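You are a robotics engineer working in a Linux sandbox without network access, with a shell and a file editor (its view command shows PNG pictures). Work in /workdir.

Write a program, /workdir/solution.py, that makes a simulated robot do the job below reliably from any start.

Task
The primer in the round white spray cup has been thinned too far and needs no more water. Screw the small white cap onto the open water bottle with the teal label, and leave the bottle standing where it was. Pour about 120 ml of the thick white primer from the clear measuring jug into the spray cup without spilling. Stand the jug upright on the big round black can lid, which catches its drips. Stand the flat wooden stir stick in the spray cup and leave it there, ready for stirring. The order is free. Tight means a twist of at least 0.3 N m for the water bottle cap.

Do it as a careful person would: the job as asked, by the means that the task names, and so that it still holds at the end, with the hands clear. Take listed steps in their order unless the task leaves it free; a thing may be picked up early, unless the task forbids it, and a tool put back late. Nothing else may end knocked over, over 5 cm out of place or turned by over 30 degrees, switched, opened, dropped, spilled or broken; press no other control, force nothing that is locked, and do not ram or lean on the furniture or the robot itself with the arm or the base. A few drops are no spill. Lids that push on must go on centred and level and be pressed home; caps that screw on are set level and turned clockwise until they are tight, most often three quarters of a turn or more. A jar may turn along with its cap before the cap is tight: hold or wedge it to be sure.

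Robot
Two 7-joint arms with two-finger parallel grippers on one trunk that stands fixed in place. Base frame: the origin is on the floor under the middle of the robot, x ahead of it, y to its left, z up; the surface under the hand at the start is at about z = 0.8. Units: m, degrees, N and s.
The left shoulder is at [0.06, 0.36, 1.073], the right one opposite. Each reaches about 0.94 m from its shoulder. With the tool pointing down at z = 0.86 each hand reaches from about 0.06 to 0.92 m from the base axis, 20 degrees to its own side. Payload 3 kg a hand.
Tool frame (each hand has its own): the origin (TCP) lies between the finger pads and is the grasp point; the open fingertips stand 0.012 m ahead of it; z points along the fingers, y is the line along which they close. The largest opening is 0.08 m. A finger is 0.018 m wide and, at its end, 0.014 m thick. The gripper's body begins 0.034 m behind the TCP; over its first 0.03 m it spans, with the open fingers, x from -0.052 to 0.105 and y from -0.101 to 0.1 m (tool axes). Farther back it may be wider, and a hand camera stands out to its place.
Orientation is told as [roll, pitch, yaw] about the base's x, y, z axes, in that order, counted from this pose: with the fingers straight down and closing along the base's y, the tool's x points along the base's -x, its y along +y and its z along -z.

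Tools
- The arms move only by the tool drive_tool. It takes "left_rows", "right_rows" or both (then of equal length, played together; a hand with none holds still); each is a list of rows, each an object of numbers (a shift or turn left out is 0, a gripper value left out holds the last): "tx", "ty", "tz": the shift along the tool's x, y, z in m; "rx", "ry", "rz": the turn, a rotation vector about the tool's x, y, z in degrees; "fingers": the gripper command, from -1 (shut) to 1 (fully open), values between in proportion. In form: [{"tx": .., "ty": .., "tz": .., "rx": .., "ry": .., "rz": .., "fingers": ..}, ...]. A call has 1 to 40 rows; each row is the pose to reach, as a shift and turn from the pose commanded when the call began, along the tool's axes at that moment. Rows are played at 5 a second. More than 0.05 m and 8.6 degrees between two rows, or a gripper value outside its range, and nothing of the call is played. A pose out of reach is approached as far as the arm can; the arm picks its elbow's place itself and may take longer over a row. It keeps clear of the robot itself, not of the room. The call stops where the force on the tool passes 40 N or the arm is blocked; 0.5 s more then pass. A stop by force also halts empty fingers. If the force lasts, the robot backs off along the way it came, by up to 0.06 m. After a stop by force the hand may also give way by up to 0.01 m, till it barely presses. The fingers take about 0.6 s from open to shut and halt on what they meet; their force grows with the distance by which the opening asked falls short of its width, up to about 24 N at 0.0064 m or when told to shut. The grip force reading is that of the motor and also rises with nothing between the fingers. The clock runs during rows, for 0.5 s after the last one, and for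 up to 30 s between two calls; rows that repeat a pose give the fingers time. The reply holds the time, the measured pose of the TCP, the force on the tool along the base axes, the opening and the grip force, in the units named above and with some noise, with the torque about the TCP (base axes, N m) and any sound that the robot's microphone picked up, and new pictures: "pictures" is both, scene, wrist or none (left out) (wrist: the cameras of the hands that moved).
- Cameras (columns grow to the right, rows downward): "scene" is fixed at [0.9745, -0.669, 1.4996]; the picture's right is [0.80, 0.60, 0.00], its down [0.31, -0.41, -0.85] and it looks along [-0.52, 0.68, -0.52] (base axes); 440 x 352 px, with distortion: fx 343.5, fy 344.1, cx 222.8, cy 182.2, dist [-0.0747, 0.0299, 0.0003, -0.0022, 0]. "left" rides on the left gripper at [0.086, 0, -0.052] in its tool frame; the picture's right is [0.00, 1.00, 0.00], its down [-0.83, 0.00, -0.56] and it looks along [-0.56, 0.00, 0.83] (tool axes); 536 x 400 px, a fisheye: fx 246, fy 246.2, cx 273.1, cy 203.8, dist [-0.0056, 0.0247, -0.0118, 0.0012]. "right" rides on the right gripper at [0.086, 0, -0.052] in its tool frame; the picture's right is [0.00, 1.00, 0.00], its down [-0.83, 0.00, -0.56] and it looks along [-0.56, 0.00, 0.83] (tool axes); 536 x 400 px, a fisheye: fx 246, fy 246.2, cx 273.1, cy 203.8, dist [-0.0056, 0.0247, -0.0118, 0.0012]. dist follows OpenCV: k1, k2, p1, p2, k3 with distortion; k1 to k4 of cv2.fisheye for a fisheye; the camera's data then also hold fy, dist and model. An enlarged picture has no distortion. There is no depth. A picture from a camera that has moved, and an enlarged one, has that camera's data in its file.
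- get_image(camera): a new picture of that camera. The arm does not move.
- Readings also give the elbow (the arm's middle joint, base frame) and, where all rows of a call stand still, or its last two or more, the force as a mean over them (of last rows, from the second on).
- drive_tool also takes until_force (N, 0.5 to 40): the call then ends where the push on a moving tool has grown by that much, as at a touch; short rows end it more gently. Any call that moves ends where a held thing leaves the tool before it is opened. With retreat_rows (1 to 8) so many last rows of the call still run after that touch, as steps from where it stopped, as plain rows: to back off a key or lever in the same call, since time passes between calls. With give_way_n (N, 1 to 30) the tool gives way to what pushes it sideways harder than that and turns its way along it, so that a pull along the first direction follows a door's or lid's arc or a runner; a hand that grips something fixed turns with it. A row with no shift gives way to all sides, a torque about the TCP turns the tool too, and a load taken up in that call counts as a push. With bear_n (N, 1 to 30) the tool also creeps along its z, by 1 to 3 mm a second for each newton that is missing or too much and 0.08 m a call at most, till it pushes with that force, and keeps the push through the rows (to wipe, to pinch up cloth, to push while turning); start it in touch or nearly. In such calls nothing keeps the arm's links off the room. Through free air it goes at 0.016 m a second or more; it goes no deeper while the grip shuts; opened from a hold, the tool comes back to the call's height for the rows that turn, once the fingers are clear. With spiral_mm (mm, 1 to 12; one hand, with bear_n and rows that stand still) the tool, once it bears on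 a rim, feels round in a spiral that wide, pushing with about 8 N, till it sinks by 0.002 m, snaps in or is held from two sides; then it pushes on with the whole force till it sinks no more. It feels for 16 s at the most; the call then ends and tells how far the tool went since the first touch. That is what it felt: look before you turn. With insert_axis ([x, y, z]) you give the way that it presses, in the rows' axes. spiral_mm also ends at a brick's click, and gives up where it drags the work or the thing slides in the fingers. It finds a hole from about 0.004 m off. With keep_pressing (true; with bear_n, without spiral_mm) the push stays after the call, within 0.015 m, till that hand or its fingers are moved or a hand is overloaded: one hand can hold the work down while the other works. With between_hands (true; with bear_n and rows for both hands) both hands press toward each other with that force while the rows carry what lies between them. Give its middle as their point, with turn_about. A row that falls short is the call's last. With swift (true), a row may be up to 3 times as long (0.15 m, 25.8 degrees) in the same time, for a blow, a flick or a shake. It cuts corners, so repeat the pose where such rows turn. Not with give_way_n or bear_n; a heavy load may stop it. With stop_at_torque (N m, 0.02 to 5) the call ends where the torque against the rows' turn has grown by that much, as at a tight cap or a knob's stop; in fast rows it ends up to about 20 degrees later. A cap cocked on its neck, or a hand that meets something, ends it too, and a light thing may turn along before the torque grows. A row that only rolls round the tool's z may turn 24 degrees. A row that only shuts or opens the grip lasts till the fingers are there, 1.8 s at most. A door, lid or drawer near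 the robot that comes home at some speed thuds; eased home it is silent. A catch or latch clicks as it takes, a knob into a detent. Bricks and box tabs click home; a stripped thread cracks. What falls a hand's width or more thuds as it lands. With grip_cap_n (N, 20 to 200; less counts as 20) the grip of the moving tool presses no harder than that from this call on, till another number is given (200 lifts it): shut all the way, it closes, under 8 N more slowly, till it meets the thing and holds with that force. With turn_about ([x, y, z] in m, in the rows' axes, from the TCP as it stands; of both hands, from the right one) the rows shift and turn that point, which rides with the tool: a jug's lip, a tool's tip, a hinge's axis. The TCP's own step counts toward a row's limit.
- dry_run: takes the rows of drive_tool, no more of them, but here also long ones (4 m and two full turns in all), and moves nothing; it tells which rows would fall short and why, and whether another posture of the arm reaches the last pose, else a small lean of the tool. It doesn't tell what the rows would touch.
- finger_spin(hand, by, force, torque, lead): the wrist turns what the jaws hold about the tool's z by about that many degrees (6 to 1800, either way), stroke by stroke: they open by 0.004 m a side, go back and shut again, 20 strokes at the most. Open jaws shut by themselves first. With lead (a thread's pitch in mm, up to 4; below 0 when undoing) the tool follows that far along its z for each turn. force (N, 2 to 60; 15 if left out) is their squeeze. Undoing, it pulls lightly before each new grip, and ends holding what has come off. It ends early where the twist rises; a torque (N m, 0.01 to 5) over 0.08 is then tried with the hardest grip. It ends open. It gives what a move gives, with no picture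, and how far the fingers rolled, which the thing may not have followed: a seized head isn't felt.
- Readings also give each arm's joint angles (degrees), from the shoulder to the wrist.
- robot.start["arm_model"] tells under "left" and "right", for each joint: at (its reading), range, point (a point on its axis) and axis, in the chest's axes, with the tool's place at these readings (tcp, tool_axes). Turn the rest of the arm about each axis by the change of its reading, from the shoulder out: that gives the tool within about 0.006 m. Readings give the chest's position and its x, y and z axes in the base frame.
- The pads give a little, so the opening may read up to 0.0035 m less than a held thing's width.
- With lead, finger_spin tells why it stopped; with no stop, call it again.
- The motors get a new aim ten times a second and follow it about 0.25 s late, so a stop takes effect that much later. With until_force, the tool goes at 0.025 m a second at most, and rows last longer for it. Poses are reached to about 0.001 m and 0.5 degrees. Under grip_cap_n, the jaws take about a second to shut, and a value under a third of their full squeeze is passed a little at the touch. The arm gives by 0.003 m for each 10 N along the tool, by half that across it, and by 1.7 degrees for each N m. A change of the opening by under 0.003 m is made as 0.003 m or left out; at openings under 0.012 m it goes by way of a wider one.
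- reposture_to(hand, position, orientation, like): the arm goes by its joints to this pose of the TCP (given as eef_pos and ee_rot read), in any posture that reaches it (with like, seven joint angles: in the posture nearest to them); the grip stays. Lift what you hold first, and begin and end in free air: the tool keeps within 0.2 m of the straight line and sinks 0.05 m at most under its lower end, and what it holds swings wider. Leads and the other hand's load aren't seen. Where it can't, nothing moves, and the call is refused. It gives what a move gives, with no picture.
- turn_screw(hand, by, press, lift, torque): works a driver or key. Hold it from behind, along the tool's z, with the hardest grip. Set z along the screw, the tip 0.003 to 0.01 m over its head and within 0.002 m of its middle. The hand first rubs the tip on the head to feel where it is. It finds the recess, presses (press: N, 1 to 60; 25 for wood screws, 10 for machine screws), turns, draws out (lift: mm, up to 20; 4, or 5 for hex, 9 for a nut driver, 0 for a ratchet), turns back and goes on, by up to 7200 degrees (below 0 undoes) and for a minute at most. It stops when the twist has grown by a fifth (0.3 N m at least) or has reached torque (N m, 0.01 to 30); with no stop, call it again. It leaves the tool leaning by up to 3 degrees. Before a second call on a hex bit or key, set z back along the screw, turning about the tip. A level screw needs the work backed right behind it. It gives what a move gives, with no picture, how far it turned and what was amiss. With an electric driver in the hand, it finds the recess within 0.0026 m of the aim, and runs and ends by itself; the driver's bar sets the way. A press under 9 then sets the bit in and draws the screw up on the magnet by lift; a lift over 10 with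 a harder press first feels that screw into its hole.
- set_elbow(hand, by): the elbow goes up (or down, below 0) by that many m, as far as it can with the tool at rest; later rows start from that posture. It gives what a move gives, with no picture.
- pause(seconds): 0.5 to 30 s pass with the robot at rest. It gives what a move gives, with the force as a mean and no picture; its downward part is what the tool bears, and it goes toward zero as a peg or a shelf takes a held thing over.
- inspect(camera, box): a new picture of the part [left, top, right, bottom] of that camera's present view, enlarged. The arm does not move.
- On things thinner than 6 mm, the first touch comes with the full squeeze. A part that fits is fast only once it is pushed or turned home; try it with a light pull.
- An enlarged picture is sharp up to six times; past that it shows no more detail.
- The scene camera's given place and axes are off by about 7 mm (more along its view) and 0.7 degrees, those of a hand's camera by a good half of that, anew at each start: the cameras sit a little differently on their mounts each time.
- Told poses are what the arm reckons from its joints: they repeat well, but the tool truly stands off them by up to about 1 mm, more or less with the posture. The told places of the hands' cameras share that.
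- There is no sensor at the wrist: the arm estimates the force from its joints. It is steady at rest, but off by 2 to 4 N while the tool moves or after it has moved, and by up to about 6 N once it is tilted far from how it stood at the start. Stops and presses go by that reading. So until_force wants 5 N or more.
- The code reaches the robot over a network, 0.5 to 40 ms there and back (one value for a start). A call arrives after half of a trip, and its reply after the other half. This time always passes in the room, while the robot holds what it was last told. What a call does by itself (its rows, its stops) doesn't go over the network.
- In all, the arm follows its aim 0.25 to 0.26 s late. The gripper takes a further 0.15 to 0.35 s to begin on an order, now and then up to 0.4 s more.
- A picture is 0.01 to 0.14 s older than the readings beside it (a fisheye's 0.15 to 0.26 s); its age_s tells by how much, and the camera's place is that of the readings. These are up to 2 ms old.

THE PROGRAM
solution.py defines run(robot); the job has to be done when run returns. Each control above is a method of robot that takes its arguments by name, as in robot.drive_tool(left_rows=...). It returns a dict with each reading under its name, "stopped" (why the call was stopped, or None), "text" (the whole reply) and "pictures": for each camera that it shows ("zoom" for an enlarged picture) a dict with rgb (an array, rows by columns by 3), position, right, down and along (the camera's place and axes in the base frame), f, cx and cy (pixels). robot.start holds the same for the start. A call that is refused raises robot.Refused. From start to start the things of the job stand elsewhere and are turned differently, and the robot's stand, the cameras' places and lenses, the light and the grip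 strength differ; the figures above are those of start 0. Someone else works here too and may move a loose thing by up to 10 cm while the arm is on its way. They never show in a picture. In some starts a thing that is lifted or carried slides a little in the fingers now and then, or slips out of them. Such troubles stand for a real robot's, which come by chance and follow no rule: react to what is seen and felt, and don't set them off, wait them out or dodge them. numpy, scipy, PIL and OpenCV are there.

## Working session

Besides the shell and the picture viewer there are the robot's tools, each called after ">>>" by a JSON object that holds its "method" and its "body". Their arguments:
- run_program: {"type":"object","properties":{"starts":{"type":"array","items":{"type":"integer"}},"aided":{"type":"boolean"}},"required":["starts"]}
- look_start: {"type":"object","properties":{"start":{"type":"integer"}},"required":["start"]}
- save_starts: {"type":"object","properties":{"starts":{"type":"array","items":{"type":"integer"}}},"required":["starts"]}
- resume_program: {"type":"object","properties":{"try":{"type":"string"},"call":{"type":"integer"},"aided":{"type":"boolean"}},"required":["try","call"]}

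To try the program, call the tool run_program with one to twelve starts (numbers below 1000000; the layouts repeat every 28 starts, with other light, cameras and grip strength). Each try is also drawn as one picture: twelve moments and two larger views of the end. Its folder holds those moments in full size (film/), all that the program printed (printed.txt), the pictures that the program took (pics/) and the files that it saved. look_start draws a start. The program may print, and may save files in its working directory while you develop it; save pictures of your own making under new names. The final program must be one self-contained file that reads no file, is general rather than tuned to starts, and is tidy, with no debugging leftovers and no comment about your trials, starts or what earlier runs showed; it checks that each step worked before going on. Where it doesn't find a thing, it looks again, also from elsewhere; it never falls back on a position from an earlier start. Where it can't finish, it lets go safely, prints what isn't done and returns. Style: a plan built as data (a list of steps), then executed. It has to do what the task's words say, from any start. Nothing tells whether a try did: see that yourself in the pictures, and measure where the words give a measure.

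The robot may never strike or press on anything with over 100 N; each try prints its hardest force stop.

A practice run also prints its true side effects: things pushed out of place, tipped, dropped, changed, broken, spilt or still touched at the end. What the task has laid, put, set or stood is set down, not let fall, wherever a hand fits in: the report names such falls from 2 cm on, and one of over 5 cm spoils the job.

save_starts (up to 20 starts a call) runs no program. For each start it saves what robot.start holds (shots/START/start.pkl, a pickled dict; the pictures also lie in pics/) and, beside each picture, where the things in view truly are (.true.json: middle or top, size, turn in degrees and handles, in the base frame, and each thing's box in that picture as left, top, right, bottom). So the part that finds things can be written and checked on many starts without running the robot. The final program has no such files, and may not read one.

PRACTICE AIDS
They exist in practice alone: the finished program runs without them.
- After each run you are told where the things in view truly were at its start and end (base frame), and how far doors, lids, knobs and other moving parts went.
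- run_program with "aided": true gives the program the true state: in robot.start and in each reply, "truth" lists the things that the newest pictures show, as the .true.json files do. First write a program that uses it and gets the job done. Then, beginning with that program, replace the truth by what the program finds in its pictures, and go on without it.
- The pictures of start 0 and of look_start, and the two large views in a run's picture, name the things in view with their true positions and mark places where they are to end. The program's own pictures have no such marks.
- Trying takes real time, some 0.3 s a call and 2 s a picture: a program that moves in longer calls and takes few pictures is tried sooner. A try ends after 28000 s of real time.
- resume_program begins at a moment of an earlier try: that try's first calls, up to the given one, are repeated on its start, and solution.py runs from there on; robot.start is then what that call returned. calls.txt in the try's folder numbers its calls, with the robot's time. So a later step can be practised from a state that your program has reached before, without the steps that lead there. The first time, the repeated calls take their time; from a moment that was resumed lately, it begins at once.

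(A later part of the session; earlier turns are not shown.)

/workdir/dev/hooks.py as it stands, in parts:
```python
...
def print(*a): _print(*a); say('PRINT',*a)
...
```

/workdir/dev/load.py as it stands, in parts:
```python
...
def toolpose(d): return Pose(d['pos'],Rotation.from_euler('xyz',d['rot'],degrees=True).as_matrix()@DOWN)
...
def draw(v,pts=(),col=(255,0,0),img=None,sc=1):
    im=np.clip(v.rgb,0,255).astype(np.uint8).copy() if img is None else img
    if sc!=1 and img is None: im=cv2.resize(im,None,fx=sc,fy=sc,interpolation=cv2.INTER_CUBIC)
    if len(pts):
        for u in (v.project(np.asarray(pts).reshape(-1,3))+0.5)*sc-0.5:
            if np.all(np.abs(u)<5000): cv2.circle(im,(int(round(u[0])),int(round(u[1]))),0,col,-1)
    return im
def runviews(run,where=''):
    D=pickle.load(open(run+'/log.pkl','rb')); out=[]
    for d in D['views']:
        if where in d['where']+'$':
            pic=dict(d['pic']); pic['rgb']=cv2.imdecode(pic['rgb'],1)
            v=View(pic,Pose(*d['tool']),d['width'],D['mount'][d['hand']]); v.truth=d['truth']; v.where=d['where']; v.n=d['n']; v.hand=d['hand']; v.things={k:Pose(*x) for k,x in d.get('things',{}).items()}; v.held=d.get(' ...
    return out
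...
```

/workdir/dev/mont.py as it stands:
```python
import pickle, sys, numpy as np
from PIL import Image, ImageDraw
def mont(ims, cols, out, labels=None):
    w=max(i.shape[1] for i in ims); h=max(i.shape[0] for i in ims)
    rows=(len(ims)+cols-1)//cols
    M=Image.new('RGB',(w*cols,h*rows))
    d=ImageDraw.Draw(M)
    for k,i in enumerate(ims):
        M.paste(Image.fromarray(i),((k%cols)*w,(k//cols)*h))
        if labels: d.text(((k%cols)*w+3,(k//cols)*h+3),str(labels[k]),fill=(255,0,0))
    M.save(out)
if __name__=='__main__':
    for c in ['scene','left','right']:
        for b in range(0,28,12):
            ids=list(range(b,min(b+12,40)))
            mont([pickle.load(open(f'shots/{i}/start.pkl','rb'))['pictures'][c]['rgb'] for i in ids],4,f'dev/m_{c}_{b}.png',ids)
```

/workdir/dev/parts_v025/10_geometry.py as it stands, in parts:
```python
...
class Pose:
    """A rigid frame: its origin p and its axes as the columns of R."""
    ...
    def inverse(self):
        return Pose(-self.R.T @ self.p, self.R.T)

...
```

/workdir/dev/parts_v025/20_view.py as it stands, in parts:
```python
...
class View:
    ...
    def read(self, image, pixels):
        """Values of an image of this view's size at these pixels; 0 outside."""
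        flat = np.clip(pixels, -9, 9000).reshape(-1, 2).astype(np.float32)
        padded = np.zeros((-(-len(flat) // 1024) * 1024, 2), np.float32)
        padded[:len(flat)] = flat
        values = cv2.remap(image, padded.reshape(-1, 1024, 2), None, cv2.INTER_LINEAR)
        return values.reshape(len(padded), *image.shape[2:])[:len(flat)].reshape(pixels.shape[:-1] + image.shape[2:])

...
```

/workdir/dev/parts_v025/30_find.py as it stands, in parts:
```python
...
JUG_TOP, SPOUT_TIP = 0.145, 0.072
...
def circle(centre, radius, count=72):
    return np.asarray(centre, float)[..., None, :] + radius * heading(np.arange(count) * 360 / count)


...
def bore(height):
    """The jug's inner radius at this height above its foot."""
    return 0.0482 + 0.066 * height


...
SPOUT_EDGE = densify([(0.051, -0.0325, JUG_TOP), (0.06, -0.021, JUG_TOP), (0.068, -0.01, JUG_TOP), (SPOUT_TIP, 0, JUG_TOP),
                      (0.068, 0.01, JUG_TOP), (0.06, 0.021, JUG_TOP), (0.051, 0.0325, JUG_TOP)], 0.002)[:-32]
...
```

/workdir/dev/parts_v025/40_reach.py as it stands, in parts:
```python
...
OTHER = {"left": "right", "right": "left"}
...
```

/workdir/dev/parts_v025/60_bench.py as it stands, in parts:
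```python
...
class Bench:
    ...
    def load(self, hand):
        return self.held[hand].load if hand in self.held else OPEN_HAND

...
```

```bash
cd /workdir; for r in 012_start17 017_start98 025_start133; do echo == $r; grep -n "jug" runs/$r/log.txt | cut -c1-190 | head -44; done
```

```text
== 012_start17
1:1 2s examine_jug/need/survey l [0.4599 0.1999 1.1398] w 0.08 F [-1.8, 1.3, 1.0] q [ 12  -2   5 108  10 106  16]  
2:2 4s examine_jug/need/survey l [0.6003 0.2199 1.1702] w 0.08 F [1.7, 2.2, -0.1] q [ 10  -1   4 105   0  76  15]  
3:3 8s examine_jug/need/survey l [0.5    0.2504 1.1493] w 0.08 F [1.4, 2.8, 0.6] q [ 15 -19  -1 127   0  72 -66]  
4:4 11s examine_jug/need/survey l [0.5502 0.2502 1.1506] w 0.08 F [-1.1, -0.5, 0.0] q [  24  -11  -10  118   -2   72 -151]  
5:5 17s examine_jug/need/survey l [0.3411 0.5402 1.2407] w 0.08 F [-0.1, 1.9, 1.2] q [-21 -41  -8 130  -5  90 -27]  
6:  = survey cup +0.8,+1.2 jug -0.3,+1.8 -90.0deg lid -0.9,-0.2 bottle -0.1,-3.1 stick -0.1,-1.5 -0.4deg cap -0.7,-4.3 can [ 0.994 -0.064] 
7:7 31s examine_jug/hover l [0.4751 0.1308 1.0954] w 0.08 F [0.5, 1.3, 1.6] q [ -5  -5  30 117  10  83  22]  
8:  = examine_jug jug +1.2,+2.1 -1.0deg full 363 left 363 poured 0 tilt 0.0
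12:13 43s take_jug l [0.4351 0.0802 0.9703] w 0.0278 F [-0.3, 1.9, 1.8] q [  26   -4   11  138   -2   49 -117]  
13:16 46s take_jug l [0.4354 0.0803 0.9208] w 0.0278 F [-0.4, -1.1, 2.1] q [  26    2   11  141   -3   41 -116]  
14:17 48s take_jug/take l [0.4351 0.0803 0.9209] w 0.0044 F [-2.3, -1.0, -0.1] q [  26    2   11  140   -4   41 -115]  
15:19 49s take_jug l [0.436  0.0797 0.9511] w 0.0044 F [-0.8, 0.8, -6.1] q [  26   -2   11  139   -2   46 -117]  
16:  inhand jug [ -7 -39  52] t1
17:21 56s tip_jug l [0.7156 0.1329 1.0476] w 0.0044 F [0.6, 0.6, -5.7] q [  14   17    2  108   53   36 -148]  
18:  inhand jug [ -7 -39  52] t45
19:25 58s tip_jug l [0.7104 0.1412 1.0258] w 0.0044 F [0.0, -0.7, -5.5] q [  10   17    5  112   69   35 -164]  
20:  inhand jug [ -7 -39  52] t53
21:26 65s tip_jug l [0.6984 0.1619 1.0469] w 0.0044 F [0.0, 0.0, -5.5] q [   4   13    7  116   90   42 -184]  
22:  inhand jug [ -7 -39  51] t67
23:32 83s tip_jug l [0.7106 0.1413 1.0259] w 0.0044 F [0.1, 2.3, -3.5] q [  10   17    6  112   69   35 -164]  
24:  inhand jug [ -7 -39  52] t53
25:34 88s tip_jug l [0.7156 0.1334 1.0498] w 0.0044 F [-1.6, 1.9, -4.3] q [  13   16    3  109   53   36 -148]  
26:  inhand jug [ -7 -39  52] t45
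27:36 95s stand_jug l [0.4263 0.2987 0.9604] w 0.0044 F [-2.5, 0.0, -3.8] q [   8  -19    2  156   -1   47 -114]  
28:  inhand jug [ -7 -39  51] t0
29:39 98s stand_jug/lower l [0.4261 0.2984 0.9464] w 0.0044 F [-0.2, 2.3, -3.6] q [   8  -17    2  157   -2   44 -113] STOP stopped in row 9 (left hand): the force on the tool changed by as 
30:  inhand jug [ -7 -39  51] t0
31:40 99s stand_jug/release l [0.4265 0.2982 0.9468] w 0.0067 F [-0.3, 0.8, -0.1] q [   8  -17    2  157   -2   44 -113]  
32:  inhand jug [ -6 -38  69] t0
33:41 100s stand_jug/release l [0.4267 0.2984 0.9457] w 0.0117 F [-0.7, -0.2, -0.1] q [   8  -17    2  157   -2   44 -113]  
34:  inhand jug [ -6 -38  67] t0
35:42 101s stand_jug/release l [0.4257 0.2981 0.9459] w 0.0156 F [1.1, -0.5, 0.6] q [   8  -17    2  157   -2   44 -113]  
36:  inhand jug [ -5 -37  68] t0
37:43 103s stand_jug/release l [0.4257 0.2981 0.9459] w 0.0297 F [1.1, -0.5, 0.7] q [   8  -17    2  157   -2   44 -113]  
38:  inhand jug [ -5 -37  68] t0
39:44 104s stand_jug/release l [0.4291 0.2966 1.0063] w 0.0297 F [0.3, 0.3, -0.3] q [   9  -24    1  152   -1   55 -113]  
40:46 106s examine_jug/hover l [0.3464 0.2727 1.0938] w 0.0297 F [0.8, -1.3, 0.9] q [ 11 -51  15 159  -7  68 -97]  
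41:  = examine_jug jug +0.8,+1.4 +0.0deg full 363 left 229 poured 134 tilt 66.6
117:  = survey cup +2.2,+0.5 jug -1.2,+3.3 -119.0deg lid -0.6,-0.4 bottle -0.4,-1.3 stick +0.5,-0.3 -0.5deg cap +296.8,+8.2 can +5.9,+2.0 
== 017_start98
1:1 2s examine_jug/need/survey l [0.4597 0.2005 1.1409] w 0.08 F [-0.5, -1.2, -1.0] q [ 16  -2   0 108  10 106  16]  
2:2 4s examine_jug/need/survey l [0.5999 0.2197 1.1697] w 0.08 F [-0.8, -0.6, -2.4] q [ 15  -1   0 105   0  76  15]  
3:3 8s examine_jug/need/survey l [0.5004 0.2501 1.1495] w 0.08 F [0.1, -0.6, -1.2] q [ 20 -19  -5 127  -2  72 -65]  
4:4 11s examine_jug/need/survey l [0.5503 0.2496 1.1498] w 0.08 F [-1.1, 0.5, -1.0] q [  28  -10  -14  118   -3   72 -150]  
5:5 17s examine_jug/need/survey l [0.3376 0.54   1.239 ] w 0.08 F [0.5, 0.0, -2.0] q [-17 -42 -10 131  -7  90 -25]  
6:  ~ evidence cup 0.62 jug 0.70 lid 0.65 bottle 0.41 stick 0.88 cap 0.77 can 0.27
7:  = survey cup [ 0.874 -0.029] jug [0.48  0.027] lid [0.479 0.282] bottle [ 0.485 -0.352] stick [0.337 0.045] cap [ 0.47  -0.253] can [1.179 0.195] 
8:7 35s examine_jug/hover l [0.5457 0.0262 1.0933] w 0.08 F [0.1, -2.0, -1.7] q [ 6 18 29 92  2 87 35]  
9:  ~ fit_primer examine_jug 1.00
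10:  ~ fit_spout examine_jug 0.53
11:PRINT the jug holds 383 ml
12:  = examine_jug jug [0.481 0.025] full 383 left 383 poured 0
18:14 53s take_jug r [0.5215 0.0671 0.979 ] w 0.0283 F [-0.2, 1.6, 0.0] q [  26   23   13  102   18   63 -106]  
19:  ~ refit confirm jug 0.76 3.4
20:16 56s take_jug/take r [0.5216 0.0657 0.9314] w 0.0283 F [0.3, 2.3, 0.6] q [  26   27   13  104   18   58 -107]  
21:17 58s take_jug/take r [0.521  0.0666 0.928 ] w 0.0283 F [1.0, 1.9, 0.9] q [  26   27   13  103   18   58 -106]  
22:18 59s take_jug/take r [0.5212 0.066  0.9281] w 0.0035 F [0.6, 0.0, 0.5] q [  26   27   13  103   18   58 -107]  
23:19 61s take_jug/take r [0.5218 0.067  0.9572] w 0.0035 F [0.3, 1.3, -6.6] q [  25   25   14  102   18   61 -106]  
24:20 69s tip_jug r [ 0.8704 -0.1055  1.1849] w 0.0035 F [0.6, 0.3, -4.0] q [ 43  41 -35  67 -18  36  14]  
25:21 72s tip_jug r [ 0.904  -0.1226  1.0524] w 0.0035 F [0.4, -0.8, -3.7] q [ 43  58 -42  60 -21  35  35]  
26:22 76s tip_jug/watch l [0.3396 0.5398 1.2392] w 0.08 F [-0.4, -1.3, -2.7] q [  2 -58 -39 140  10  76 -73]  
28:24 77s tip_jug r [ 0.8973 -0.1164  1.025 ] w 0.0035 F [1.0, 0.1, -3.5] q [ 48  62 -47  63 -26  33  42]  
29:25 78s tip_jug/watch l [0.3405 0.5399 1.239 ] w 0.08 F [0.2, -0.2, -2.1] q [  2 -58 -39 140   9  76 -73]  
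31:27 85s tip_jug r [ 0.8848 -0.0986  1.0429] w 0.0035 F [0.3, -0.3, -3.6] q [ 57  67 -60  66 -32  32  50]  
32:29 90s tip_jug r [ 0.8832 -0.0972  1.0436] w 0.0035 F [0.5, -0.1, -3.1] q [ 57  68 -61  66 -32  33  51]  
33:31 106s tip_jug r [ 0.8968 -0.1167  1.0251] w 0.0035 F [0.3, 0.2, -3.2] q [ 48  62 -49  64 -25  32  41]  
34:33 111s tip_jug r [ 0.9028 -0.1225  1.0516] w 0.0035 F [0.9, -0.7, -2.9] q [ 44  59 -43  60 -20  35  34]  
35:35 120s stand_jug r [0.4875 0.2238 0.9692] w 0.0034 F [0.7, -0.2, -3.9] q [ 76  31 -24 100  -3  34  51]  
36:36 122s stand_jug/watch l [0.3396 0.5405 1.2407] w 0.08 F [-0.9, 0.7, -1.9] q [  5 -48 -30 130  -8  90 -78]  
38:38 128s stand_jug/lower r [0.4878 0.2262 0.9383] w 0.0034 F [0.8, -0.8, -0.8] q [ 76  34 -23 100  -2  31  52] STOP stopped in row 24 (right hand): the force on the tool changed by as much
39:39 129s stand_jug/release r [0.488  0.2262 0.9384] w 0.0068 F [1.6, -0.6, 1.4] q [ 76  34 -23  99  -3  32  52]  
40:40 130s stand_jug/release r [0.488  0.2262 0.9384] w 0.0108 F [1.6, -0.5, 1.4] q [ 76  34 -23  99  -3  32  52]  
41:41 132s stand_jug/release r [0.488  0.2262 0.9384] w 0.0149 F [1.6, -0.6, 1.4] q [ 76  34 -23  99  -3  32  52]  
42:42 133s stand_jug/release r [0.488  0.2262 0.9384] w 0.0288 F [1.6, -0.6, 1.5] q [ 76  34 -23  99  -3  32  52]  
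43:43 134s stand_jug/release r [0.466  0.2189 0.994 ] w 0.0288 F [1.9, 0.5, -0.1] q [ 79  26 -25 102  -6  36  54]  
44:44 139s examine_jug/park r [ 0.3394 -0.5406  1.2366] w 0.0288 F [0.5, 1.1, 0.0] q [ 47 -68 -40 127 -39 110  14]  
45:45 142s examine_jug/park r [ 0.3398 -0.5402  1.24  ] w 0.0288 F [0.4, 1.8, 1.5] q [-22 -40  -7 130  -5  90 -27]  
46:47 145s examine_jug/hover l [0.5115 0.2246 1.0936] w 0.08 F [-0.4, 0.6, -1.6] q [ 16  -6   5 120 -11  80 -36]  
47:  ~ fit_primer examine_jug 0.99
48:  ~ fit_spout examine_jug 0.57
49:PRINT the jug holds 276 ml
50:  = examine_jug jug [0.479 0.281] full 383 left 276 poured 107
56:54 165s take_jug r [0.4878 0.225  0.9886] w 0.0288 F [0.5, -0.3, 1.8] q [-82 -39 130  98  24  38  35]  
57:  ~ refit confirm jug 0.70 3.4
== 025_start133
1:1 2s examine_jug/need/survey l [0.46   0.1997 1.1402] w 0.0799 F [0.4, -1.2, 1.7] q [ 15  -2   1 108  10 106  16]  
2:2 4s examine_jug/need/survey l [0.6    0.2211 1.1699] w 0.0799 F [-0.2, 1.1, 0.4] q [ 14  -1   1 105   0  76  15]  
3:3 8s examine_jug/need/survey l [0.4999 0.25   1.1498] w 0.0799 F [0.9, 0.8, 0.7] q [ 19 -19  -4 127  -2  72 -65]  
4:4 11s examine_jug/need/survey l [0.5498 0.2501 1.15  ] w 0.0799 F [-0.5, 1.1, 1.1] q [  27  -11  -13  119   -3   72 -150]  
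5:5 17s examine_jug/need/survey l [0.3411 0.5406 1.239 ] w 0.0799 F [1.8, 1.3, 0.5] q [-19 -41 -10 130  -6  90 -26]  
6:  ~ evidence cup ok jug ok lid ok bottle ok stick ok cap ok can ok
7:  = survey cup [0.862 0.006] jug [0.575 0.047] lid [0.58  0.282] bottle [ 0.619 -0.372] stick [ 0.458 -0.038] cap [ 0.57  -0.254] can [1.241 0.13 ] 
8:7 34s examine_jug/hover l [0.6379 0.0636 1.0929] w 0.0799 F [0.3, 0.9, 0.2] q [ 6 30 24 75  1 91 43]  
9:  ~ fit_primer examine_jug 1.00
10:  ~ fit_spout examine_jug 0.64
11:PRINT the jug holds 367 ml
12:  = examine_jug jug [0.575 0.047] full 367 left 367 poured 0
17:13 46s take_jug l [0.5368 0.0029 0.9739] w 0.0282 F [0.6, 0.7, 1.3] q [ -3  11  38 131 -24  20  16]  
18:  ~ refit confirm jug 0.88 0.9
19:15 48s take_jug/take l [0.539  0.0025 0.9317] w 0.0282 F [-0.3, 1.1, 1.0] q [  2  16  32 130 -35  16  24]  
20:16 50s take_jug/take l [0.5391 0.0017 0.9277] w 0.0282 F [0.3, -0.2, 1.5] q [  2  17  33 130 -38  16  27]  
21:17 52s take_jug/take l [0.5392 0.0021 0.9277] w 0.0031 F [0.2, 1.7, 1.6] q [  2  17  32 130 -38  16  27]  
22:18 53s take_jug/take l [0.5387 0.0018 0.957 ] w 0.0031 F [-0.6, 0.4, -5.9] q [ -2  14  38 130 -31  19  20]  
23:19 59s tip_jug l [ 0.8116 -0.0815  1.0541] w 0.0031 F [-1.3, 0.5, -4.4] q [ -1  60  48  63  13  33 -31]  
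24:20 62s tip_jug/watch r [ 0.3405 -0.5398  1.2401] w 0.0799 F [0.3, -1.0, -1.3] q [ -5 -54 -34 140  15  77 -78]  
26:22 64s tip_jug l [ 0.8136 -0.0724  1.0255] w 0.0031 F [-0.3, 0.4, -4.7] q [ -6  65  55  66  18  30 -39]  
27:23 65s tip_jug/watch r [ 0.3398 -0.5405  1.2399] w 0.0799 F [0.6, -1.1, -1.7] q [ -5 -54 -34 140  15  77 -78]  
29:25 72s tip_jug l [ 0.8161 -0.0512  1.0437] w 0.0031 F [-0.1, 0.0, -4.6] q [-14  70  66  69  24  30 -47]  
30:27 75s tip_jug l [ 0.8167 -0.0492  1.0445] w 0.0031 F [-0.5, 1.1, -3.8] q [-14  71  67  69  25  30 -48]  
31:31 94s tip_jug l [ 0.8138 -0.0723  1.0263] w 0.0031 F [-1.5, 1.5, -2.9] q [ -6  65  55  65  18  31 -38]  
32:33 100s tip_jug l [ 0.8112 -0.0809  1.0531] w 0.0031 F [0.6, 1.7, -5.3] q [ -1  59  48  63  14  33 -31]  
33:35 108s stand_jug l [0.5477 0.2354 0.9656] w 0.0031 F [-0.7, 1.2, -4.7] q [-36  -6  53 148  33  16 -49]  
34:36 109s stand_jug/watch r [ 0.3402 -0.54    1.2396] w 0.0799 F [0.3, -1.4, -0.8] q [ 10 -47 -45 128  12  95 -96]  
36:38 112s stand_jug/lower l [0.5469 0.2353 0.956 ] w 0.0031 F [-0.1, 0.9, -1.1] q [-36  -4  54 148  31  14 -48] STOP stopped in row 10 (left hand): the force on the tool changed by as much 
37:39 114s stand_jug/release l [0.5473 0.2364 0.9575] w 0.0065 F [0.6, 1.8, 2.6] q [-36  -5  53 148  31  14 -48]  
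38:40 115s stand_jug/release l [0.5467 0.2363 0.9576] w 0.0102 F [0.7, 2.2, 2.0] q [-36  -5  53 148  31  14 -48]  
39:41 116s stand_jug/release l [0.547  0.2366 0.9575] w 0.0139 F [0.8, 1.3, 2.7] q [-36  -5  53 148  32  14 -48]  
40:42 117s stand_jug/release l [0.5467 0.236  0.9573] w 0.0279 F [0.8, 0.7, 3.8] q [-36  -5  53 148  31  14 -48]  
41:43 119s stand_jug/release l [0.526  0.2458 1.0113] w 0.0282 F [0.5, 1.8, -1.0] q [-30 -19  46 150  41  27 -54]  
42:44 121s examine_jug/park r [ 0.3399 -0.5401  1.2395] w 0.0799 F [-0.4, 0.3, 0.3] q [-26 -40  -5 130  -3  90 -29]  
43:46 124s examine_jug/hover l [0.6374 0.2493 1.0936] w 0.0282 F [-0.8, 2.7, 1.0] q [-32  27  56  89 -24  94  -3]  
44:  ~ fit_primer examine_jug 0.98
45:  ~ fit_spout examine_jug 0.51
46:PRINT the jug holds 307 ml
47:  = examine_jug jug [0.582 0.286] full 367 left 307 poured 60
53:53 136s take_jug l [0.5324 0.2579 0.985 ] w 0.0282 F [-0.2, 0.7, 0.5] q [ 22  -9 -11 148  28  26 -73]  
54:  ~ refit confirm jug 0.94 0.7
55:55 138s take_jug/take l [0.5324 0.2566 0.9395] w 0.0282 F [-0.2, 1.1, 1.2] q [ 24  -3 -11 149  39  20 -82]  
56:56 140s take_jug/take l [0.5331 0.2563 0.9352] w 0.0282 F [0.5, -0.4, 0.9] q [ 24  -2 -11 148  40  20 -83]  
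```

```bash
cd /workdir; cat dev/load.py | head -60; python - <<'E'
import pickle,cv2,numpy as np
D=pickle.load(open('runs/025_start127/log.pkl','rb'))
ims=[]
for v in D['views']:
    if v['n']<103 and 'survey' not in v['where']:
        print(v['n'],v['where'],v['hand'])
        if v['n'] in (22,87,90,79):
            im=cv2.imdecode(v['pic']['rgb'],1)[...,::-1]; ims.append(cv2.resize(im,(600,600)))
cv2.imwrite('dev/v.png',np.hstack(ims))
E
ls runs/025_start127/film | head -20
```

```text
import glob, pickle, sys, time, os
from PIL import Image, ImageDraw
for _f in sorted(glob.glob('/workdir/parts/*.py')): exec(compile(open(_f).read(),_f,'exec'))
np.set_printoptions(precision=4,suppress=True,linewidth=200)
sys.path.insert(0,'/workdir/dev')
from mont import mont
def toolpose(d): return Pose(d['pos'],Rotation.from_euler('xyz',d['rot'],degrees=True).as_matrix()@DOWN)
def mkview(d,mount=np.zeros(6)): return View(d['pic'],toolpose(d),d['width'],mount)
def dataset(run):
    data=pickle.load(open(run+'/data.pkl','rb'))
    mf=run+'/mount.pkl'
    if not os.path.exists(mf):
        pickle.dump({h:calibrate([mkview(d) for d in data if d['hand']==h and d['tag'].startswith('survey')])[0] for h in('left','right')},open(mf,'wb'))
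    m=pickle.load(open(mf,'rb'))
    V={}
    for d in data:
        v=mkview(d,m[d['hand']]); v.truth=d['truth']; V[d['tag']+(d['hand'][0] if d['tag'].startswith('survey') else '')]=v
    return V,data[-1]['truth']
def draw(v,pts=(),col=(255,0,0),img=None,sc=1):
    im=np.clip(v.rgb,0,255).astype(np.uint8).copy() if img is None else img
    if sc!=1 and img is None: im=cv2.resize(im,None,fx=sc,fy=sc,interpolation=cv2.INTER_CUBIC)
    if len(pts):
        for u in (v.project(np.asarray(pts).reshape(-1,3))+0.5)*sc-0.5:
            if np.all(np.abs(u)<5000): cv2.circle(im,(int(round(u[0])),int(round(u[1]))),0,col,-1)
    return im
def runviews(run,where=''):
    D=pickle.load(open(run+'/log.pkl','rb')); out=[]
    for d in D['views']:
        if where in d['where']+'$':
            pic=dict(d['pic']); pic['rgb']=cv2.imdecode(pic['rgb'],1)
            v=View(pic,Pose(*d['tool']),d['width'],D['mount'][d['hand']]); v.truth=d['truth']; v.where=d['where']; v.n=d['n']; v.hand=d['hand']; v.things={k:Pose(*x) for k,x in d.get('things',{}).items()}; v.held=d.get('held'); out.append(v)
    return out
def u8(v,sc=1): return cv2.resize(np.clip(v.rgb,0,255).astype(np.uint8),None,fx=sc,fy=sc,interpolation=cv2.INTER_AREA)
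8 examine_jug left
11 plan_pour/examine_cup right
15 take_jug left
22 tip_jug/watch right
50 examine_jug left
53 plan_pour/examine_cup right
57 take_jug left
72 examine_jug left
75 plan_pour/examine_cup right
79 take_jug left
87 tip_jug/watch right
90 tip_jug/watch right
00_0s.png
01_54s.png
02_100s.png
03_157s.png
04_229s.png
05_320s.png
06_453s.png
07_637s.png
08_881s.png
09_1037s.png
10_1211s.png
11_1421s.png
```

View /workdir/dev/v.png

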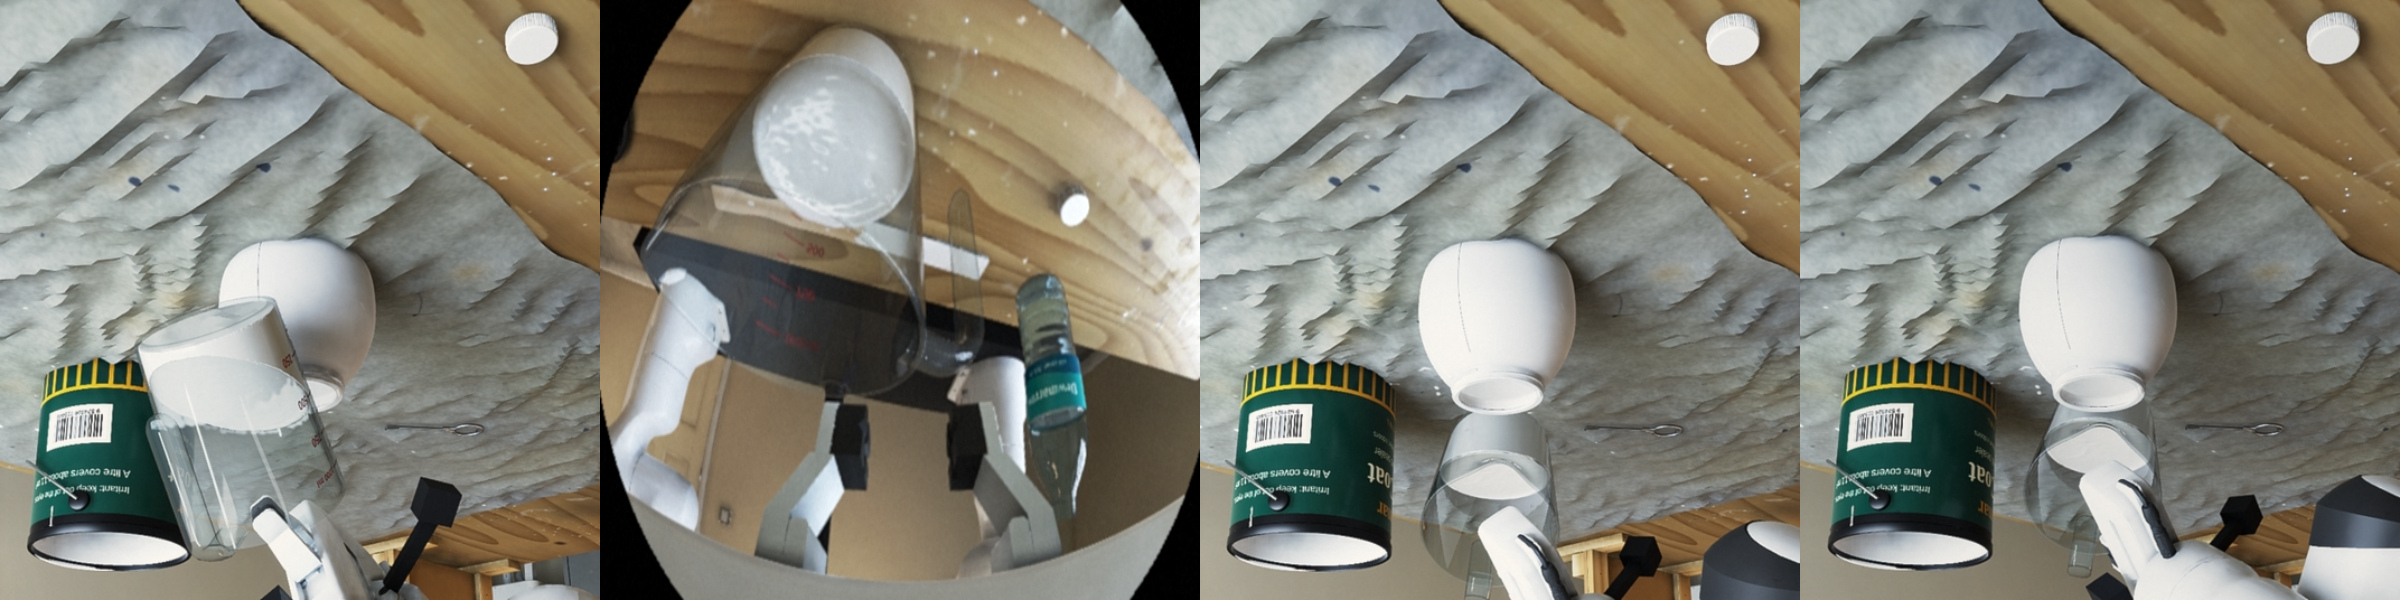

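```bash
cd /workdir; cat parts/30_find.py
```

```text
# ----------------------------------------------------------------------------- finding things

# Round things as (radius, height) along their outside, from the foot up.
PROFILES = {
    "cup": [(0.0677 - 4.8 * (h - 0.038) ** 2, h) for h in np.linspace(0.002, 0.104, 18)] + [(0.0388, 0.118)],
    "bottle": [(0.027, 0.0), (0.0305, 0.008), (0.031, 0.075), (0.031, 0.125), (0.0295, 0.14), (0.0255, 0.158),
               (0.0165, 0.184), (0.015, 0.202)],
    "jug": [(0.048, 0.003), (0.0512, 0.048)],        # the primer in it, which is all that stands out
    "used jug": [(0.048, 0.003), (0.0502, 0.031)],
    "can": [(0.083, 0.0), (0.084, 0.188)],
    "lid": [(0.084, 0.0), (0.084, 0.007)],
    "cap": [(0.015, 0.0), (0.015, 0.01)],
    "fitted cap": [(0.0153, 0.0), (0.0153, 0.01)],
}
CUP_MOUTH, CUP_FLOOR, CUP_TOP = 0.0322, BENCH + 0.007, BENCH + 0.121
BOTTLE_TOP, CAP_HEIGHT = BENCH + 0.199, 0.01
STICK_LENGTH = 0.305
RIM_REST = 0.029                                 # from the cup's axis to a stick that leans flat on its rim
# Half the stick's width along its length, from the painted paddle's tip to the grip's end.
STICK_WIDTHS = [(0.0, 0.014), (0.212, 0.014), (0.232, 0.0108), (0.252, 0.0108), (0.272, 0.014), (0.305, 0.014)]
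JUG_TOP, SPOUT_TIP = 0.145, 0.072
WORK_AREA = ((0.12, 1.02), (-0.62, 0.6))


def silhouette(eye, feet, profile, count):
    """The outlines, seen from `eye`, of a round thing that stands at each of `feet`."""
    r, z = np.transpose(profile)
    feet = np.asarray(feet, float)[..., None, :]
    sight = feet + z.mean() * Z - eye
    distance = np.linalg.norm(sight, axis=-1, keepdims=True)
    sight = sight / distance
    across = unit(np.cross(sight, Z) + 1e-9 * X)
    a = np.radians((np.arange(count) + 0.5) * 360 / count)[:, None]
    around = across * np.cos(a) + np.cross(sight, across) * np.sin(a)
    spread = 0.0
    for _ in range(3):
        normal = around - spread * sight
        level = np.hypot(normal[..., :1], normal[..., 1:2]) + 1e-9
        reach = level * r + normal[..., 2:] * (z - z.mean())
        spread = reach.max(-1, keepdims=True) / distance
    best = reach.argmax(-1)[..., None]
    return feet + normal / level * r[best] * (X + Y) + z[best] * Z


def circle(centre, radius, count=72):
    return np.asarray(centre, float)[..., None, :] + radius * heading(np.arange(count) * 360 / count)


def edge_steps(view, outline, reach, parts=1, closed=True):
    """Log colours just inside and just outside an outline, and the visible length (px) of each piece."""
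    pixels = view.project(outline)
    edge = np.roll(pixels, -1, -2) - pixels
    sense = np.sign((pixels[..., 0] * edge[..., 1] - pixels[..., 1] * edge[..., 0]).sum(-1))
    if not closed:
        pixels, edge = pixels[..., :-1, :], edge[..., :-1, :]
    length = np.linalg.norm(edge, axis=-1) + 1e-9
    out = np.stack([edge[..., 1], -edge[..., 0]], -1) * (sense[..., None] / length)[..., None]
    shares = (np.arange(parts) + 0.5) / parts
    middle = np.concatenate([pixels + s * edge for s in shares], -2)
    out, length = np.concatenate([out] * parts, -2), np.concatenate([length] * parts, -1)
    tones = view.tones(reach)
    seen = view.read(view.clear, middle) > 0
    return view.read(tones, middle - reach * out), view.read(tones, middle + reach * out), length * seen, length


def teal(tone):
    return (tone[..., 1] + tone[..., 2]) / 2 - tone[..., 0]


def whiter(inside, outside):
    neutral = np.exp(-(np.ptp(inside, axis=-1) / 0.45) ** 2)
    return np.tanh((inside - outside)[..., 1:].mean(-1) / 0.25) * neutral


def paler(inside, outside):
    return np.tanh((inside - outside)[..., 1:].mean(-1) / 0.25)


def white_on_wood(inside, outside):
    warm = np.clip((outside[..., 0] - outside[..., 2]) / 0.15, 0, 1)
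    return whiter(inside, outside) * (0.7 + 0.3 * warm)       # the cloth's folds have many white spots


def darker(inside, outside):
    return np.tanh((outside - inside).mean(-1) / 0.7)


def bluer(inside, outside):
    return np.tanh((teal(inside) - teal(outside)) / 0.3)


def greener(inside, outside):
    return darker(inside, outside) * (0.5 + 0.5 * np.tanh((inside[..., 1] - inside[..., 0]) / 0.15))


CUES = {"cup": whiter, "jug": whiter, "used jug": whiter, "cap": white_on_wood, "fitted cap": whiter,
        "lid": darker, "bottle": bluer, "can": greener}


def evidence(views, outline_in, cue, reach, parts=1):
    """How well (-1 to 1) an outline stands out, over the views that show it."""
    total = weight = 0.0
    for view in views:
        inside, outside, seen, length = edge_steps(view, outline_in(view), reach, parts)
        size = np.minimum(length.sum(-1) / parts / 100, 1.5) / length.sum(-1)
        total = total + (cue(inside, outside) * seen).sum(-1) * size
        weight = weight + seen.sum(-1) * size
    return total / (weight + 0.12 * len(views) ** 0.5)


def climb(score, start, steps, tolerance=0.03):
    """The parameters near `start` at which the score peaks, and the score there."""
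    start, steps = np.asarray(start, float), np.asarray(steps, float)
    simplex = np.vstack([np.zeros(len(start)), np.eye(len(start))])
    best = optimize.minimize(lambda v: -score(start + v * steps), simplex[0], method="Nelder-Mead",
                             options={"initial_simplex": simplex, "xatol": tolerance, "fatol": 1e-3})
    return start + best.x * steps, -best.fun


def peaks(scores, places, count, spacing):
    """The best few places that lie at least `spacing` apart."""
    scores, places, found = scores.ravel().copy(), places.reshape(-1, 3), []
    for _ in range(count):
        found.append(places[scores.argmax()])
        scores[np.linalg.norm(places - found[-1], axis=1) < spacing] = -np.inf
    return found


def spot(views, name, area=WORK_AREA, taken=()):
    """The foot of a round thing within an area and its evidence; `taken` lists (place, radius) to leave out."""
    profile, cue = PROFILES[name], CUES[name]
    small, parts = name == "cap", 3 if name in ("bottle", "can") else 1
    step = 0.005 if small else 0.01
    scale = max(1.0, min(v.focal[0] for v in views) / 250)

    def score(feet, count, reach, parts):
        return evidence(views, lambda v: silhouette(v.pose.p, feet, profile, count), cue, reach * scale, parts)

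    feet = grid(*area, step)
    scores = score(feet, 6 if small else 12, 2.5 if small else 3.5, 1)
    for place, radius in taken:
        scores[np.hypot(*np.moveaxis((feet - place)[..., :2], -1, 0)) < radius] = -1
    tries = [climb(lambda xy: score(at(xy, BENCH), 36, 2.0, parts), foot[:2], [step / 2] * 2, 0.1)
             for foot in peaks(scores, feet, 4, 0.03)]
    xy, strength = max(tries, key=lambda t: t[1])
    return Pose(at(xy, BENCH)), strength


def snap(views, outline_in, start, slack, spans=(8, 4, 2, 2), sign=1):
    """Fit an outline to the nearest edges that are brighter inside (darker with sign -1, either with 0).

    `outline_in(view, parameters)` gives its points; `slack` is how far each parameter may be off.
    Returns the parameters and the share of the visible outline that lies on such an edge.
    """
    fit, slack = np.array(start, float), np.asarray(slack, float)
    share = 0.0
    for span in spans:
        offsets = np.arange(-span - 1, span + 1.01, 0.5)
        slopes, misses, weights = [], [], []
        for view in views:
            pixels = view.project(outline_in(view, fit))
            along = np.roll(pixels, -1, 0) - np.roll(pixels, 1, 0)
            sense = np.sign(np.sum(pixels[:, 0] * along[:, 1] - pixels[:, 1] * along[:, 0]))
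            out = sense * unit(np.stack([along[:, 1], -along[:, 0]], -1) + 1e-9)
            probes = pixels[:, None] + offsets[:, None] * out[:, None]
            tone = view.read(view.pale, probes)
            fall = sign * (tone[:, :-2] - tone[:, 2:]) / (tone.mean(1, keepdims=True) + 15)
            if not sign:
                tone = view.read(view.tones(2), probes)
                fall = np.linalg.norm(tone[:, :-2] - tone[:, 2:], axis=-1) / 1.7
            rank = np.arange(len(pixels))
            best = 1 + (fall * np.exp(-0.5 * (offsets[1:-1] / span) ** 2))[:, 1:-1].argmax(1)
            before, peak, after = (fall[rank, best + k] for k in (-1, 0, 1))
            bend = np.minimum(before + after - 2 * peak, -1e-6)
            miss = offsets[1:-1][best] + 0.5 * np.clip(0.5 * (before - after) / bend, -1, 1)
            seen = view.read(view.clear, probes).all(1)
            moved = [view.project(outline_in(view, fit + 0.01 * step)) - pixels for step in np.diag(slack)]
            slopes.append(100 * np.einsum("pnk,nk->np", np.array(moved), out)[seen])
            misses.append(miss[seen])
            weights.append(np.clip(peak[seen] / 0.04 - 0.3, 0, 1))
        slope, miss, weight = (np.concatenate(part) for part in (slopes, misses, weights))
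        if len(miss) < 12:
            return fit, 0.0
        step = np.zeros(len(fit))
        for width in np.geomspace(span, max(0.15 * span, 0.5), 8):
            trust = weight / (1 + ((miss - slope @ step) / width) ** 2) ** 2
            step = np.linalg.solve((slope.T * trust) @ slope + np.eye(len(fit)),
                                   slope.T @ (trust * miss) - (fit - start) / slack)
        fit += step * slack
        share = np.mean((np.abs(miss - slope @ step) < 1.0) & (weight > 0.4))
    return fit, share


def densify(corners, spacing):
    """Points at about this spacing along a closed polygon."""
    corners = np.asarray(corners, float)
    return np.concatenate([np.linspace(a, b, max(1, round(np.linalg.norm(b - a) / spacing)), endpoint=False)
                           for a, b in zip(corners, np.roll(corners, -1, 0))])


def lying(x, y, yaw, z=BENCH):
    return Pose((x, y, z), turn(Z, yaw))


def yaw_of(pose):
    return azimuth(pose.R[:, 0])


STICK_OUTLINE = densify([(x, -w, 0.003) for x, w in STICK_WIDTHS] + [(x, w, 0.003) for x, w in STICK_WIDTHS[::-1]], 0.004)


def spot_stick(views, area=WORK_AREA):
    """The stick on the bench (origin at the paddle's tip, x toward the grip) and its evidence."""
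    step = 0.004
    points = grid(*[(low - 0.16, high + 0.16) for low, high in area], step)
    layers = []
    for view in views:
        rgb, seen = view.sample(points)
        seen &= unit(points - view.pose.p)[..., 2] < -0.45
        layers.append((np.log(blur(rgb[..., 1:].mean(-1), 0.7) + 15), ndimage.binary_erosion(seen, iterations=2)))
    tries = []
    for yaw in range(0, 180, 5):
        along, across = heading(yaw)[:2], heading(yaw + 90)[:2] * 0.024 / step
        line = np.zeros((73, 73), np.float32)
        cv2.line(line, *(tuple(np.rint(36 + k * along[::-1]).astype(int)) for k in (-36, 36)), 1)
        total, count = 0.0, 0.5
        for tone, seen in layers:
            sides = [np.roll(tone, np.rint(k * across).astype(int), (0, 1)) for k in (-1, 1)]
            total, count = total + np.clip(tone - np.maximum(*sides), -0.1, 0.3) * seen, count + seen
        ridge = cv2.filter2D((total / count).astype(np.float32), -1, line / line.sum())[40:-40, 40:-40]
        tries.append((ridge.max(), yaw, points[40:-40, 40:-40].reshape(-1, 3)[ridge.argmax()]))
    tries.sort(key=lambda t: -t[0])
    others = [t for t in tries if abs(wrap(2 * (t[1] - tries[0][1]))) > 40]
    scale = max(1.0, min(v.focal[0] for v in views) / 250)
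    centred = STICK_OUTLINE - STICK_LENGTH / 2 * X

    def score(fit):
        return evidence(views, lambda v: lying(*fit) @ centred, paler, 2.0 * scale)

    starts = [(*(middle + shift * heading(yaw))[:2], yaw)
              for _, yaw, middle in (tries[0], others[0]) for shift in (-0.04, -0.015, 0, 0.015, 0.04)]
    fit, strength = max((climb(score, start, (0.004, 0.004, 2), 0.1) for start in starts), key=lambda t: t[1])
    ends = []
    for end in (1, -1):
        samples = [view.sample(lying(*fit) @ (end * np.linspace(0.03, 0.14, 12)[:, None] * X)) for view in views]
        ends.append(np.median(np.concatenate([woodiness(rgb)[seen] for rgb, seen in samples] + [[0]])))
    return lying(fit[0], fit[1], fit[2] + 180 * (ends[0] < ends[1])) @ Pose(-STICK_LENGTH / 2 * X), strength


def fit_stick(views, guess):
    fit, share = snap(views, lambda v, p: lying(*p) @ STICK_OUTLINE, (*guess.p[:2], yaw_of(guess)), (0.01, 0.01, 3))
    return lying(*fit), share


def fit_held_stick(view, guess):
    """The held stick in the tool's frame, near `guess`; it pivots easily about the line between the fingers."""
    def placed(p):
        pivot = 0.011 * Z
        return Pose(pivot + p[:3], turn(Y, p[3]) @ turn(Z, p[4])) @ Pose(-pivot) @ guess

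    tries = [snap([view], lambda v, p: v.tool @ placed(p) @ STICK_OUTLINE, (0, 0, 0, pitch, 0),
                  (0.004, 0.001, 0.001, 3, 1), (8, 4, 3, 2), 0) for pitch in (0, -3, 3, -7, 7, -12, 12)]
    fit, share = max(tries, key=lambda t: t[1])
    return placed(fit), share


def leaning_stick(cup, way, lean):
    """The stick standing on the cup's floor and leaning on its rim toward the azimuth `way`."""
    rim = Pose(at(cup.p, CUP_TOP) + RIM_REST * heading(way), turn(Z, way) @ turn(Y, lean - 90))
    return rim @ Pose((CUP_FLOOR - CUP_TOP) / math.cos(math.radians(lean)) * X)


def spot_stood_stick(before, after, cup):
    """The evidence that a stick rises out of the cup, at any lean, in the later of two views from one place."""
    exposure = np.median(after.tones(2), axis=(0, 1)) - np.median(before.tones(2), axis=(0, 1))

    def change(points):
        old, new = (view.read(view.tones(2), view.project(points)) for view in (before, after))
        seen = after.sample(points)[1] & before.sample(points)[1]
        return np.tanh(np.linalg.norm(new - old - exposure, axis=-1) / 0.25) * seen

    spine = np.linspace(0.17, STICK_LENGTH - 0.005, 20)[:, None] * X
    spines = np.array([leaning_stick(cup, way, lean) @ spine for way in range(0, 360, 3) for lean in range(44)])
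    aside = 0.03 * unit(np.cross(cup.p - after.pose.p, Z))
    return (change(spines) - np.maximum(change(spines + aside), change(spines - aside))).mean(-1).max()


def standing(name, base):
    """The outline of a round thing whose foot is at this height, for `snap` to shift."""
    return lambda view, place: silhouette(view.pose.p, at(place, base), PROFILES[name], 120)


def fit_round(view, name, guess):
    """The exact foot of a round thing near `guess`, and the evidence for it there."""
    base, cue, reach = guess.p[2], CUES[name], view.focal[0] / 125
    outline, feet = standing(name, base), grid(*around(guess.p, 0.016), 0.001, base).reshape(-1, 3)
    scores = evidence([view], lambda v: silhouette(v.pose.p, feet, PROFILES[name], 24), cue, reach)
    fit, _ = snap([view], outline, feet[scores.argmax(), :2], (0.01, 0.01), (12, 6, 3, 2, 2))
    return Pose(at(fit, base)), evidence([view], lambda v: outline(v, fit), cue, reach)


def ring_contrast(view, cap, first, second):
    """How much paler (as a log ratio) the cap's upper end is at the first radius than at the second."""
    tones = [view.read(view.pale, view.project(circle(cap.p + CAP_HEIGHT * Z, radius))) + 15 for radius in (first, second)]
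    return np.median(np.log(tones[0] / tones[1]))


def fit_cup(view, guess):
    """The cup's foot, by its outline and then by its mouth, and the evidence for it."""
    cup, strength = fit_round(view, "cup", guess)
    fit, _ = snap([view], lambda v, p: circle(at(p, CUP_TOP), CUP_MOUTH, 120), cup.p[:2], (0.002, 0.002), (8, 4, 3, 2), -1)
    return Pose(at(fit, BENCH)), strength


def bore(height):
    """The jug's inner radius at this height above its foot."""
    return 0.0482 + 0.066 * height


def fit_primer(view, guess):
    """The jug's foot and the primer's height in it, from a view straight down into the jug."""
    def surface(_, p):
        return circle((p[0], p[1], guess.p[2] + p[2]), bore(p[2]), 180)

    tries = [snap([view], surface, (*guess.p[:2], level), (0.02, 0.02, 0.05), (24, 12, 6, 3, 2))
             for level in (0.025, 0.05, 0.075)]
    fit, share = max(tries, key=lambda t: t[1])
    return at(fit, guess.p[2]), fit[2], share


SPOUT_EDGE = densify([(0.051, -0.0325, JUG_TOP), (0.06, -0.021, JUG_TOP), (0.068, -0.01, JUG_TOP), (SPOUT_TIP, 0, JUG_TOP),
                      (0.068, 0.01, JUG_TOP), (0.06, 0.021, JUG_TOP), (0.051, 0.0325, JUG_TOP)], 0.002)[:-32]
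HANDLE_EDGE = densify([(-0.064, 0.0105, 0.134), (-0.09, 0.0105, 0.132), (-0.099, 0, 0.128), (-0.09, -0.0105, 0.132),
                       (-0.064, -0.0105, 0.134)], 0.002)[:-10]


def fit_spout(view, foot):
    """The azimuth of the jug's spout, by the faint edges of spout and handle, and by how much it beats others."""
    yaws = np.arange(0, 360, 1.0)
    frames = Rotation.from_euler("z", yaws[:, None], degrees=True).as_matrix()
    reach = max(1.0, view.focal[0] / 350)
    scores = 0.0
    for edge in (SPOUT_EDGE, HANDLE_EDGE):
        inside, outside, seen, _ = edge_steps(view, foot + np.einsum("aij,nj->ani", frames, edge), reach, closed=False)
        contrast = np.tanh(np.abs(inside - outside).mean(-1) / 0.07)
        scores = scores + (contrast * seen).sum(-1) / (seen.sum(-1) + 10)
    scores = ndimage.gaussian_filter1d(scores, 1.0, mode="wrap")
    best = yaws[scores.argmax()]
    return best, scores.max() - scores[np.abs(wrap(yaws - best)) > 25].max()


def fit_neck(view, guess, squeeze=X):
    """The bottle's foot, by the dark ring of its open neck seen from above; a grip along `squeeze` makes it oval."""
    def ring(centre, radius, oval, count):
        spokes = circle((0, 0, 0), radius, count)
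        return np.asarray(centre)[..., None, :] + spokes * (1 + oval / 2) - 1.5 * oval * np.outer(spokes @ squeeze, squeeze)

    centres = grid(*around(guess.p, 0.013), 0.0005, BOTTLE_TOP).reshape(-1, 3)
    tries = []
    for oval in (0, 0.04, 0.08, 0.12):
        inside, line, outside = (np.log(view.read(view.pale, view.project(ring(centres, r, oval, 24))) + 15)
                                 for r in (0.0104, 0.0121, 0.0138))
        dark = (np.tanh((inside - line) / 0.2) + np.tanh((outside - line) / 0.2)).mean(-1)
        tries.append((dark.max(), (*centres[dark.argmax(), :2], 0.0114, oval)))
    fit, share = snap([view], lambda v, p: ring(at(p, BOTTLE_TOP), p[2], p[3], 90), max(tries)[1],
                      (0.002, 0.002, 0.0004, 0.04), (8, 6, 4, 2))
    return Pose(at(fit, BENCH)), share


def fit_held_cap(views):
    """The middle of the held cap's outer end in the tool's frame, as seen by that hand's camera."""
    def outline(view, p):
        cap = view.tool @ Pose(p, DOWN)
        return cap @ silhouette(cap.inverse() @ view.pose.p, (0, 0, 0), PROFILES["cap"], 120)

    tries = [snap(views, outline, (0, 0, depth), (0.003, 0.001, 0.003), (20, 10, 5, 3)) for depth in (0.010, 0.013, 0.016, 0.019)]
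    return max(tries, key=lambda t: t[1])


def refit(view, name, guess):
    """Where a view shows a thing that is expected at `guess`, and how clearly."""
    if name == "jug":
        foot, _, share = fit_primer(view, guess)
        return Pose(foot), share
    if name == "lid":
        return spot([view], name, around(guess.p, 0.13))
    if name == "cup":                            # from the side, its shaded body may be darker than the cloth behind it
        place, share = snap([view], standing(name, BENCH), guess.p[:2], (0.01, 0.01), (6, 4, 2, 2), 0)
        return Pose(at(place, BENCH)), share
    return fit_stick([view], guess) if name == "stick" else fit_round(view, name, guess)
```

```bash
cd /workdir; cat > dev/t_b.py <<'E'
exec(open('/workdir/dev/load.py').read())
def rd(r,h): return toolpose(dict(pos=r[h+'_eef_pos'],rot=r[h+'_ee_rot']))
ims=[]
for run,ns in (('025_start127',(22,87,90)),('025_start133',(21,24,37))):
    D=pickle.load(open('runs/'+run+'/log.pkl','rb')); L=D['log']
    V=runviews('runs/'+run,'watch')
    jug=None
    for v in V:
        if v.n not in ns: continue
        h=OTHER[v.hand]
        # jug pose before take
        pre=[u for u in runviews('runs/'+run,'take_jug') if u.n<v.n][-1]
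        stood=pre.things['jug']; grasp=Pose(*v.held[h][1:])
        tool=rd(L[v.n-1]['read'],h) if 'left_eef_pos' in L[v.n-1]['read'] else rd(L[v.n-2]['read'],h)
        J=tool@grasp.inverse()@stood
        pts=np.concatenate([circle(0.003*Z,0.05,200),circle(JUG_TOP*Z,bore(JUG_TOP)+.002,200),SPOUT_EDGE])
        im=draw(v,J@pts,sc=1); ims.append(cv2.resize(im,(660,660)))
        print(run,v.n,v.rgb.shape)
cv2.imwrite('dev/v.png',np.vstack([np.hstack(ims[:3]),np.hstack(ims[3:])])[...,::-1])
E
python dev/t_b.py
```

```text
025_start127 22 (536, 536, 3)
025_start127 87 (536, 536, 3)
025_start127 90 (536, 536, 3)
025_start133 21 (536, 536, 3)
025_start133 24 (536, 536, 3)
025_start133 37 (536, 536, 3)
```

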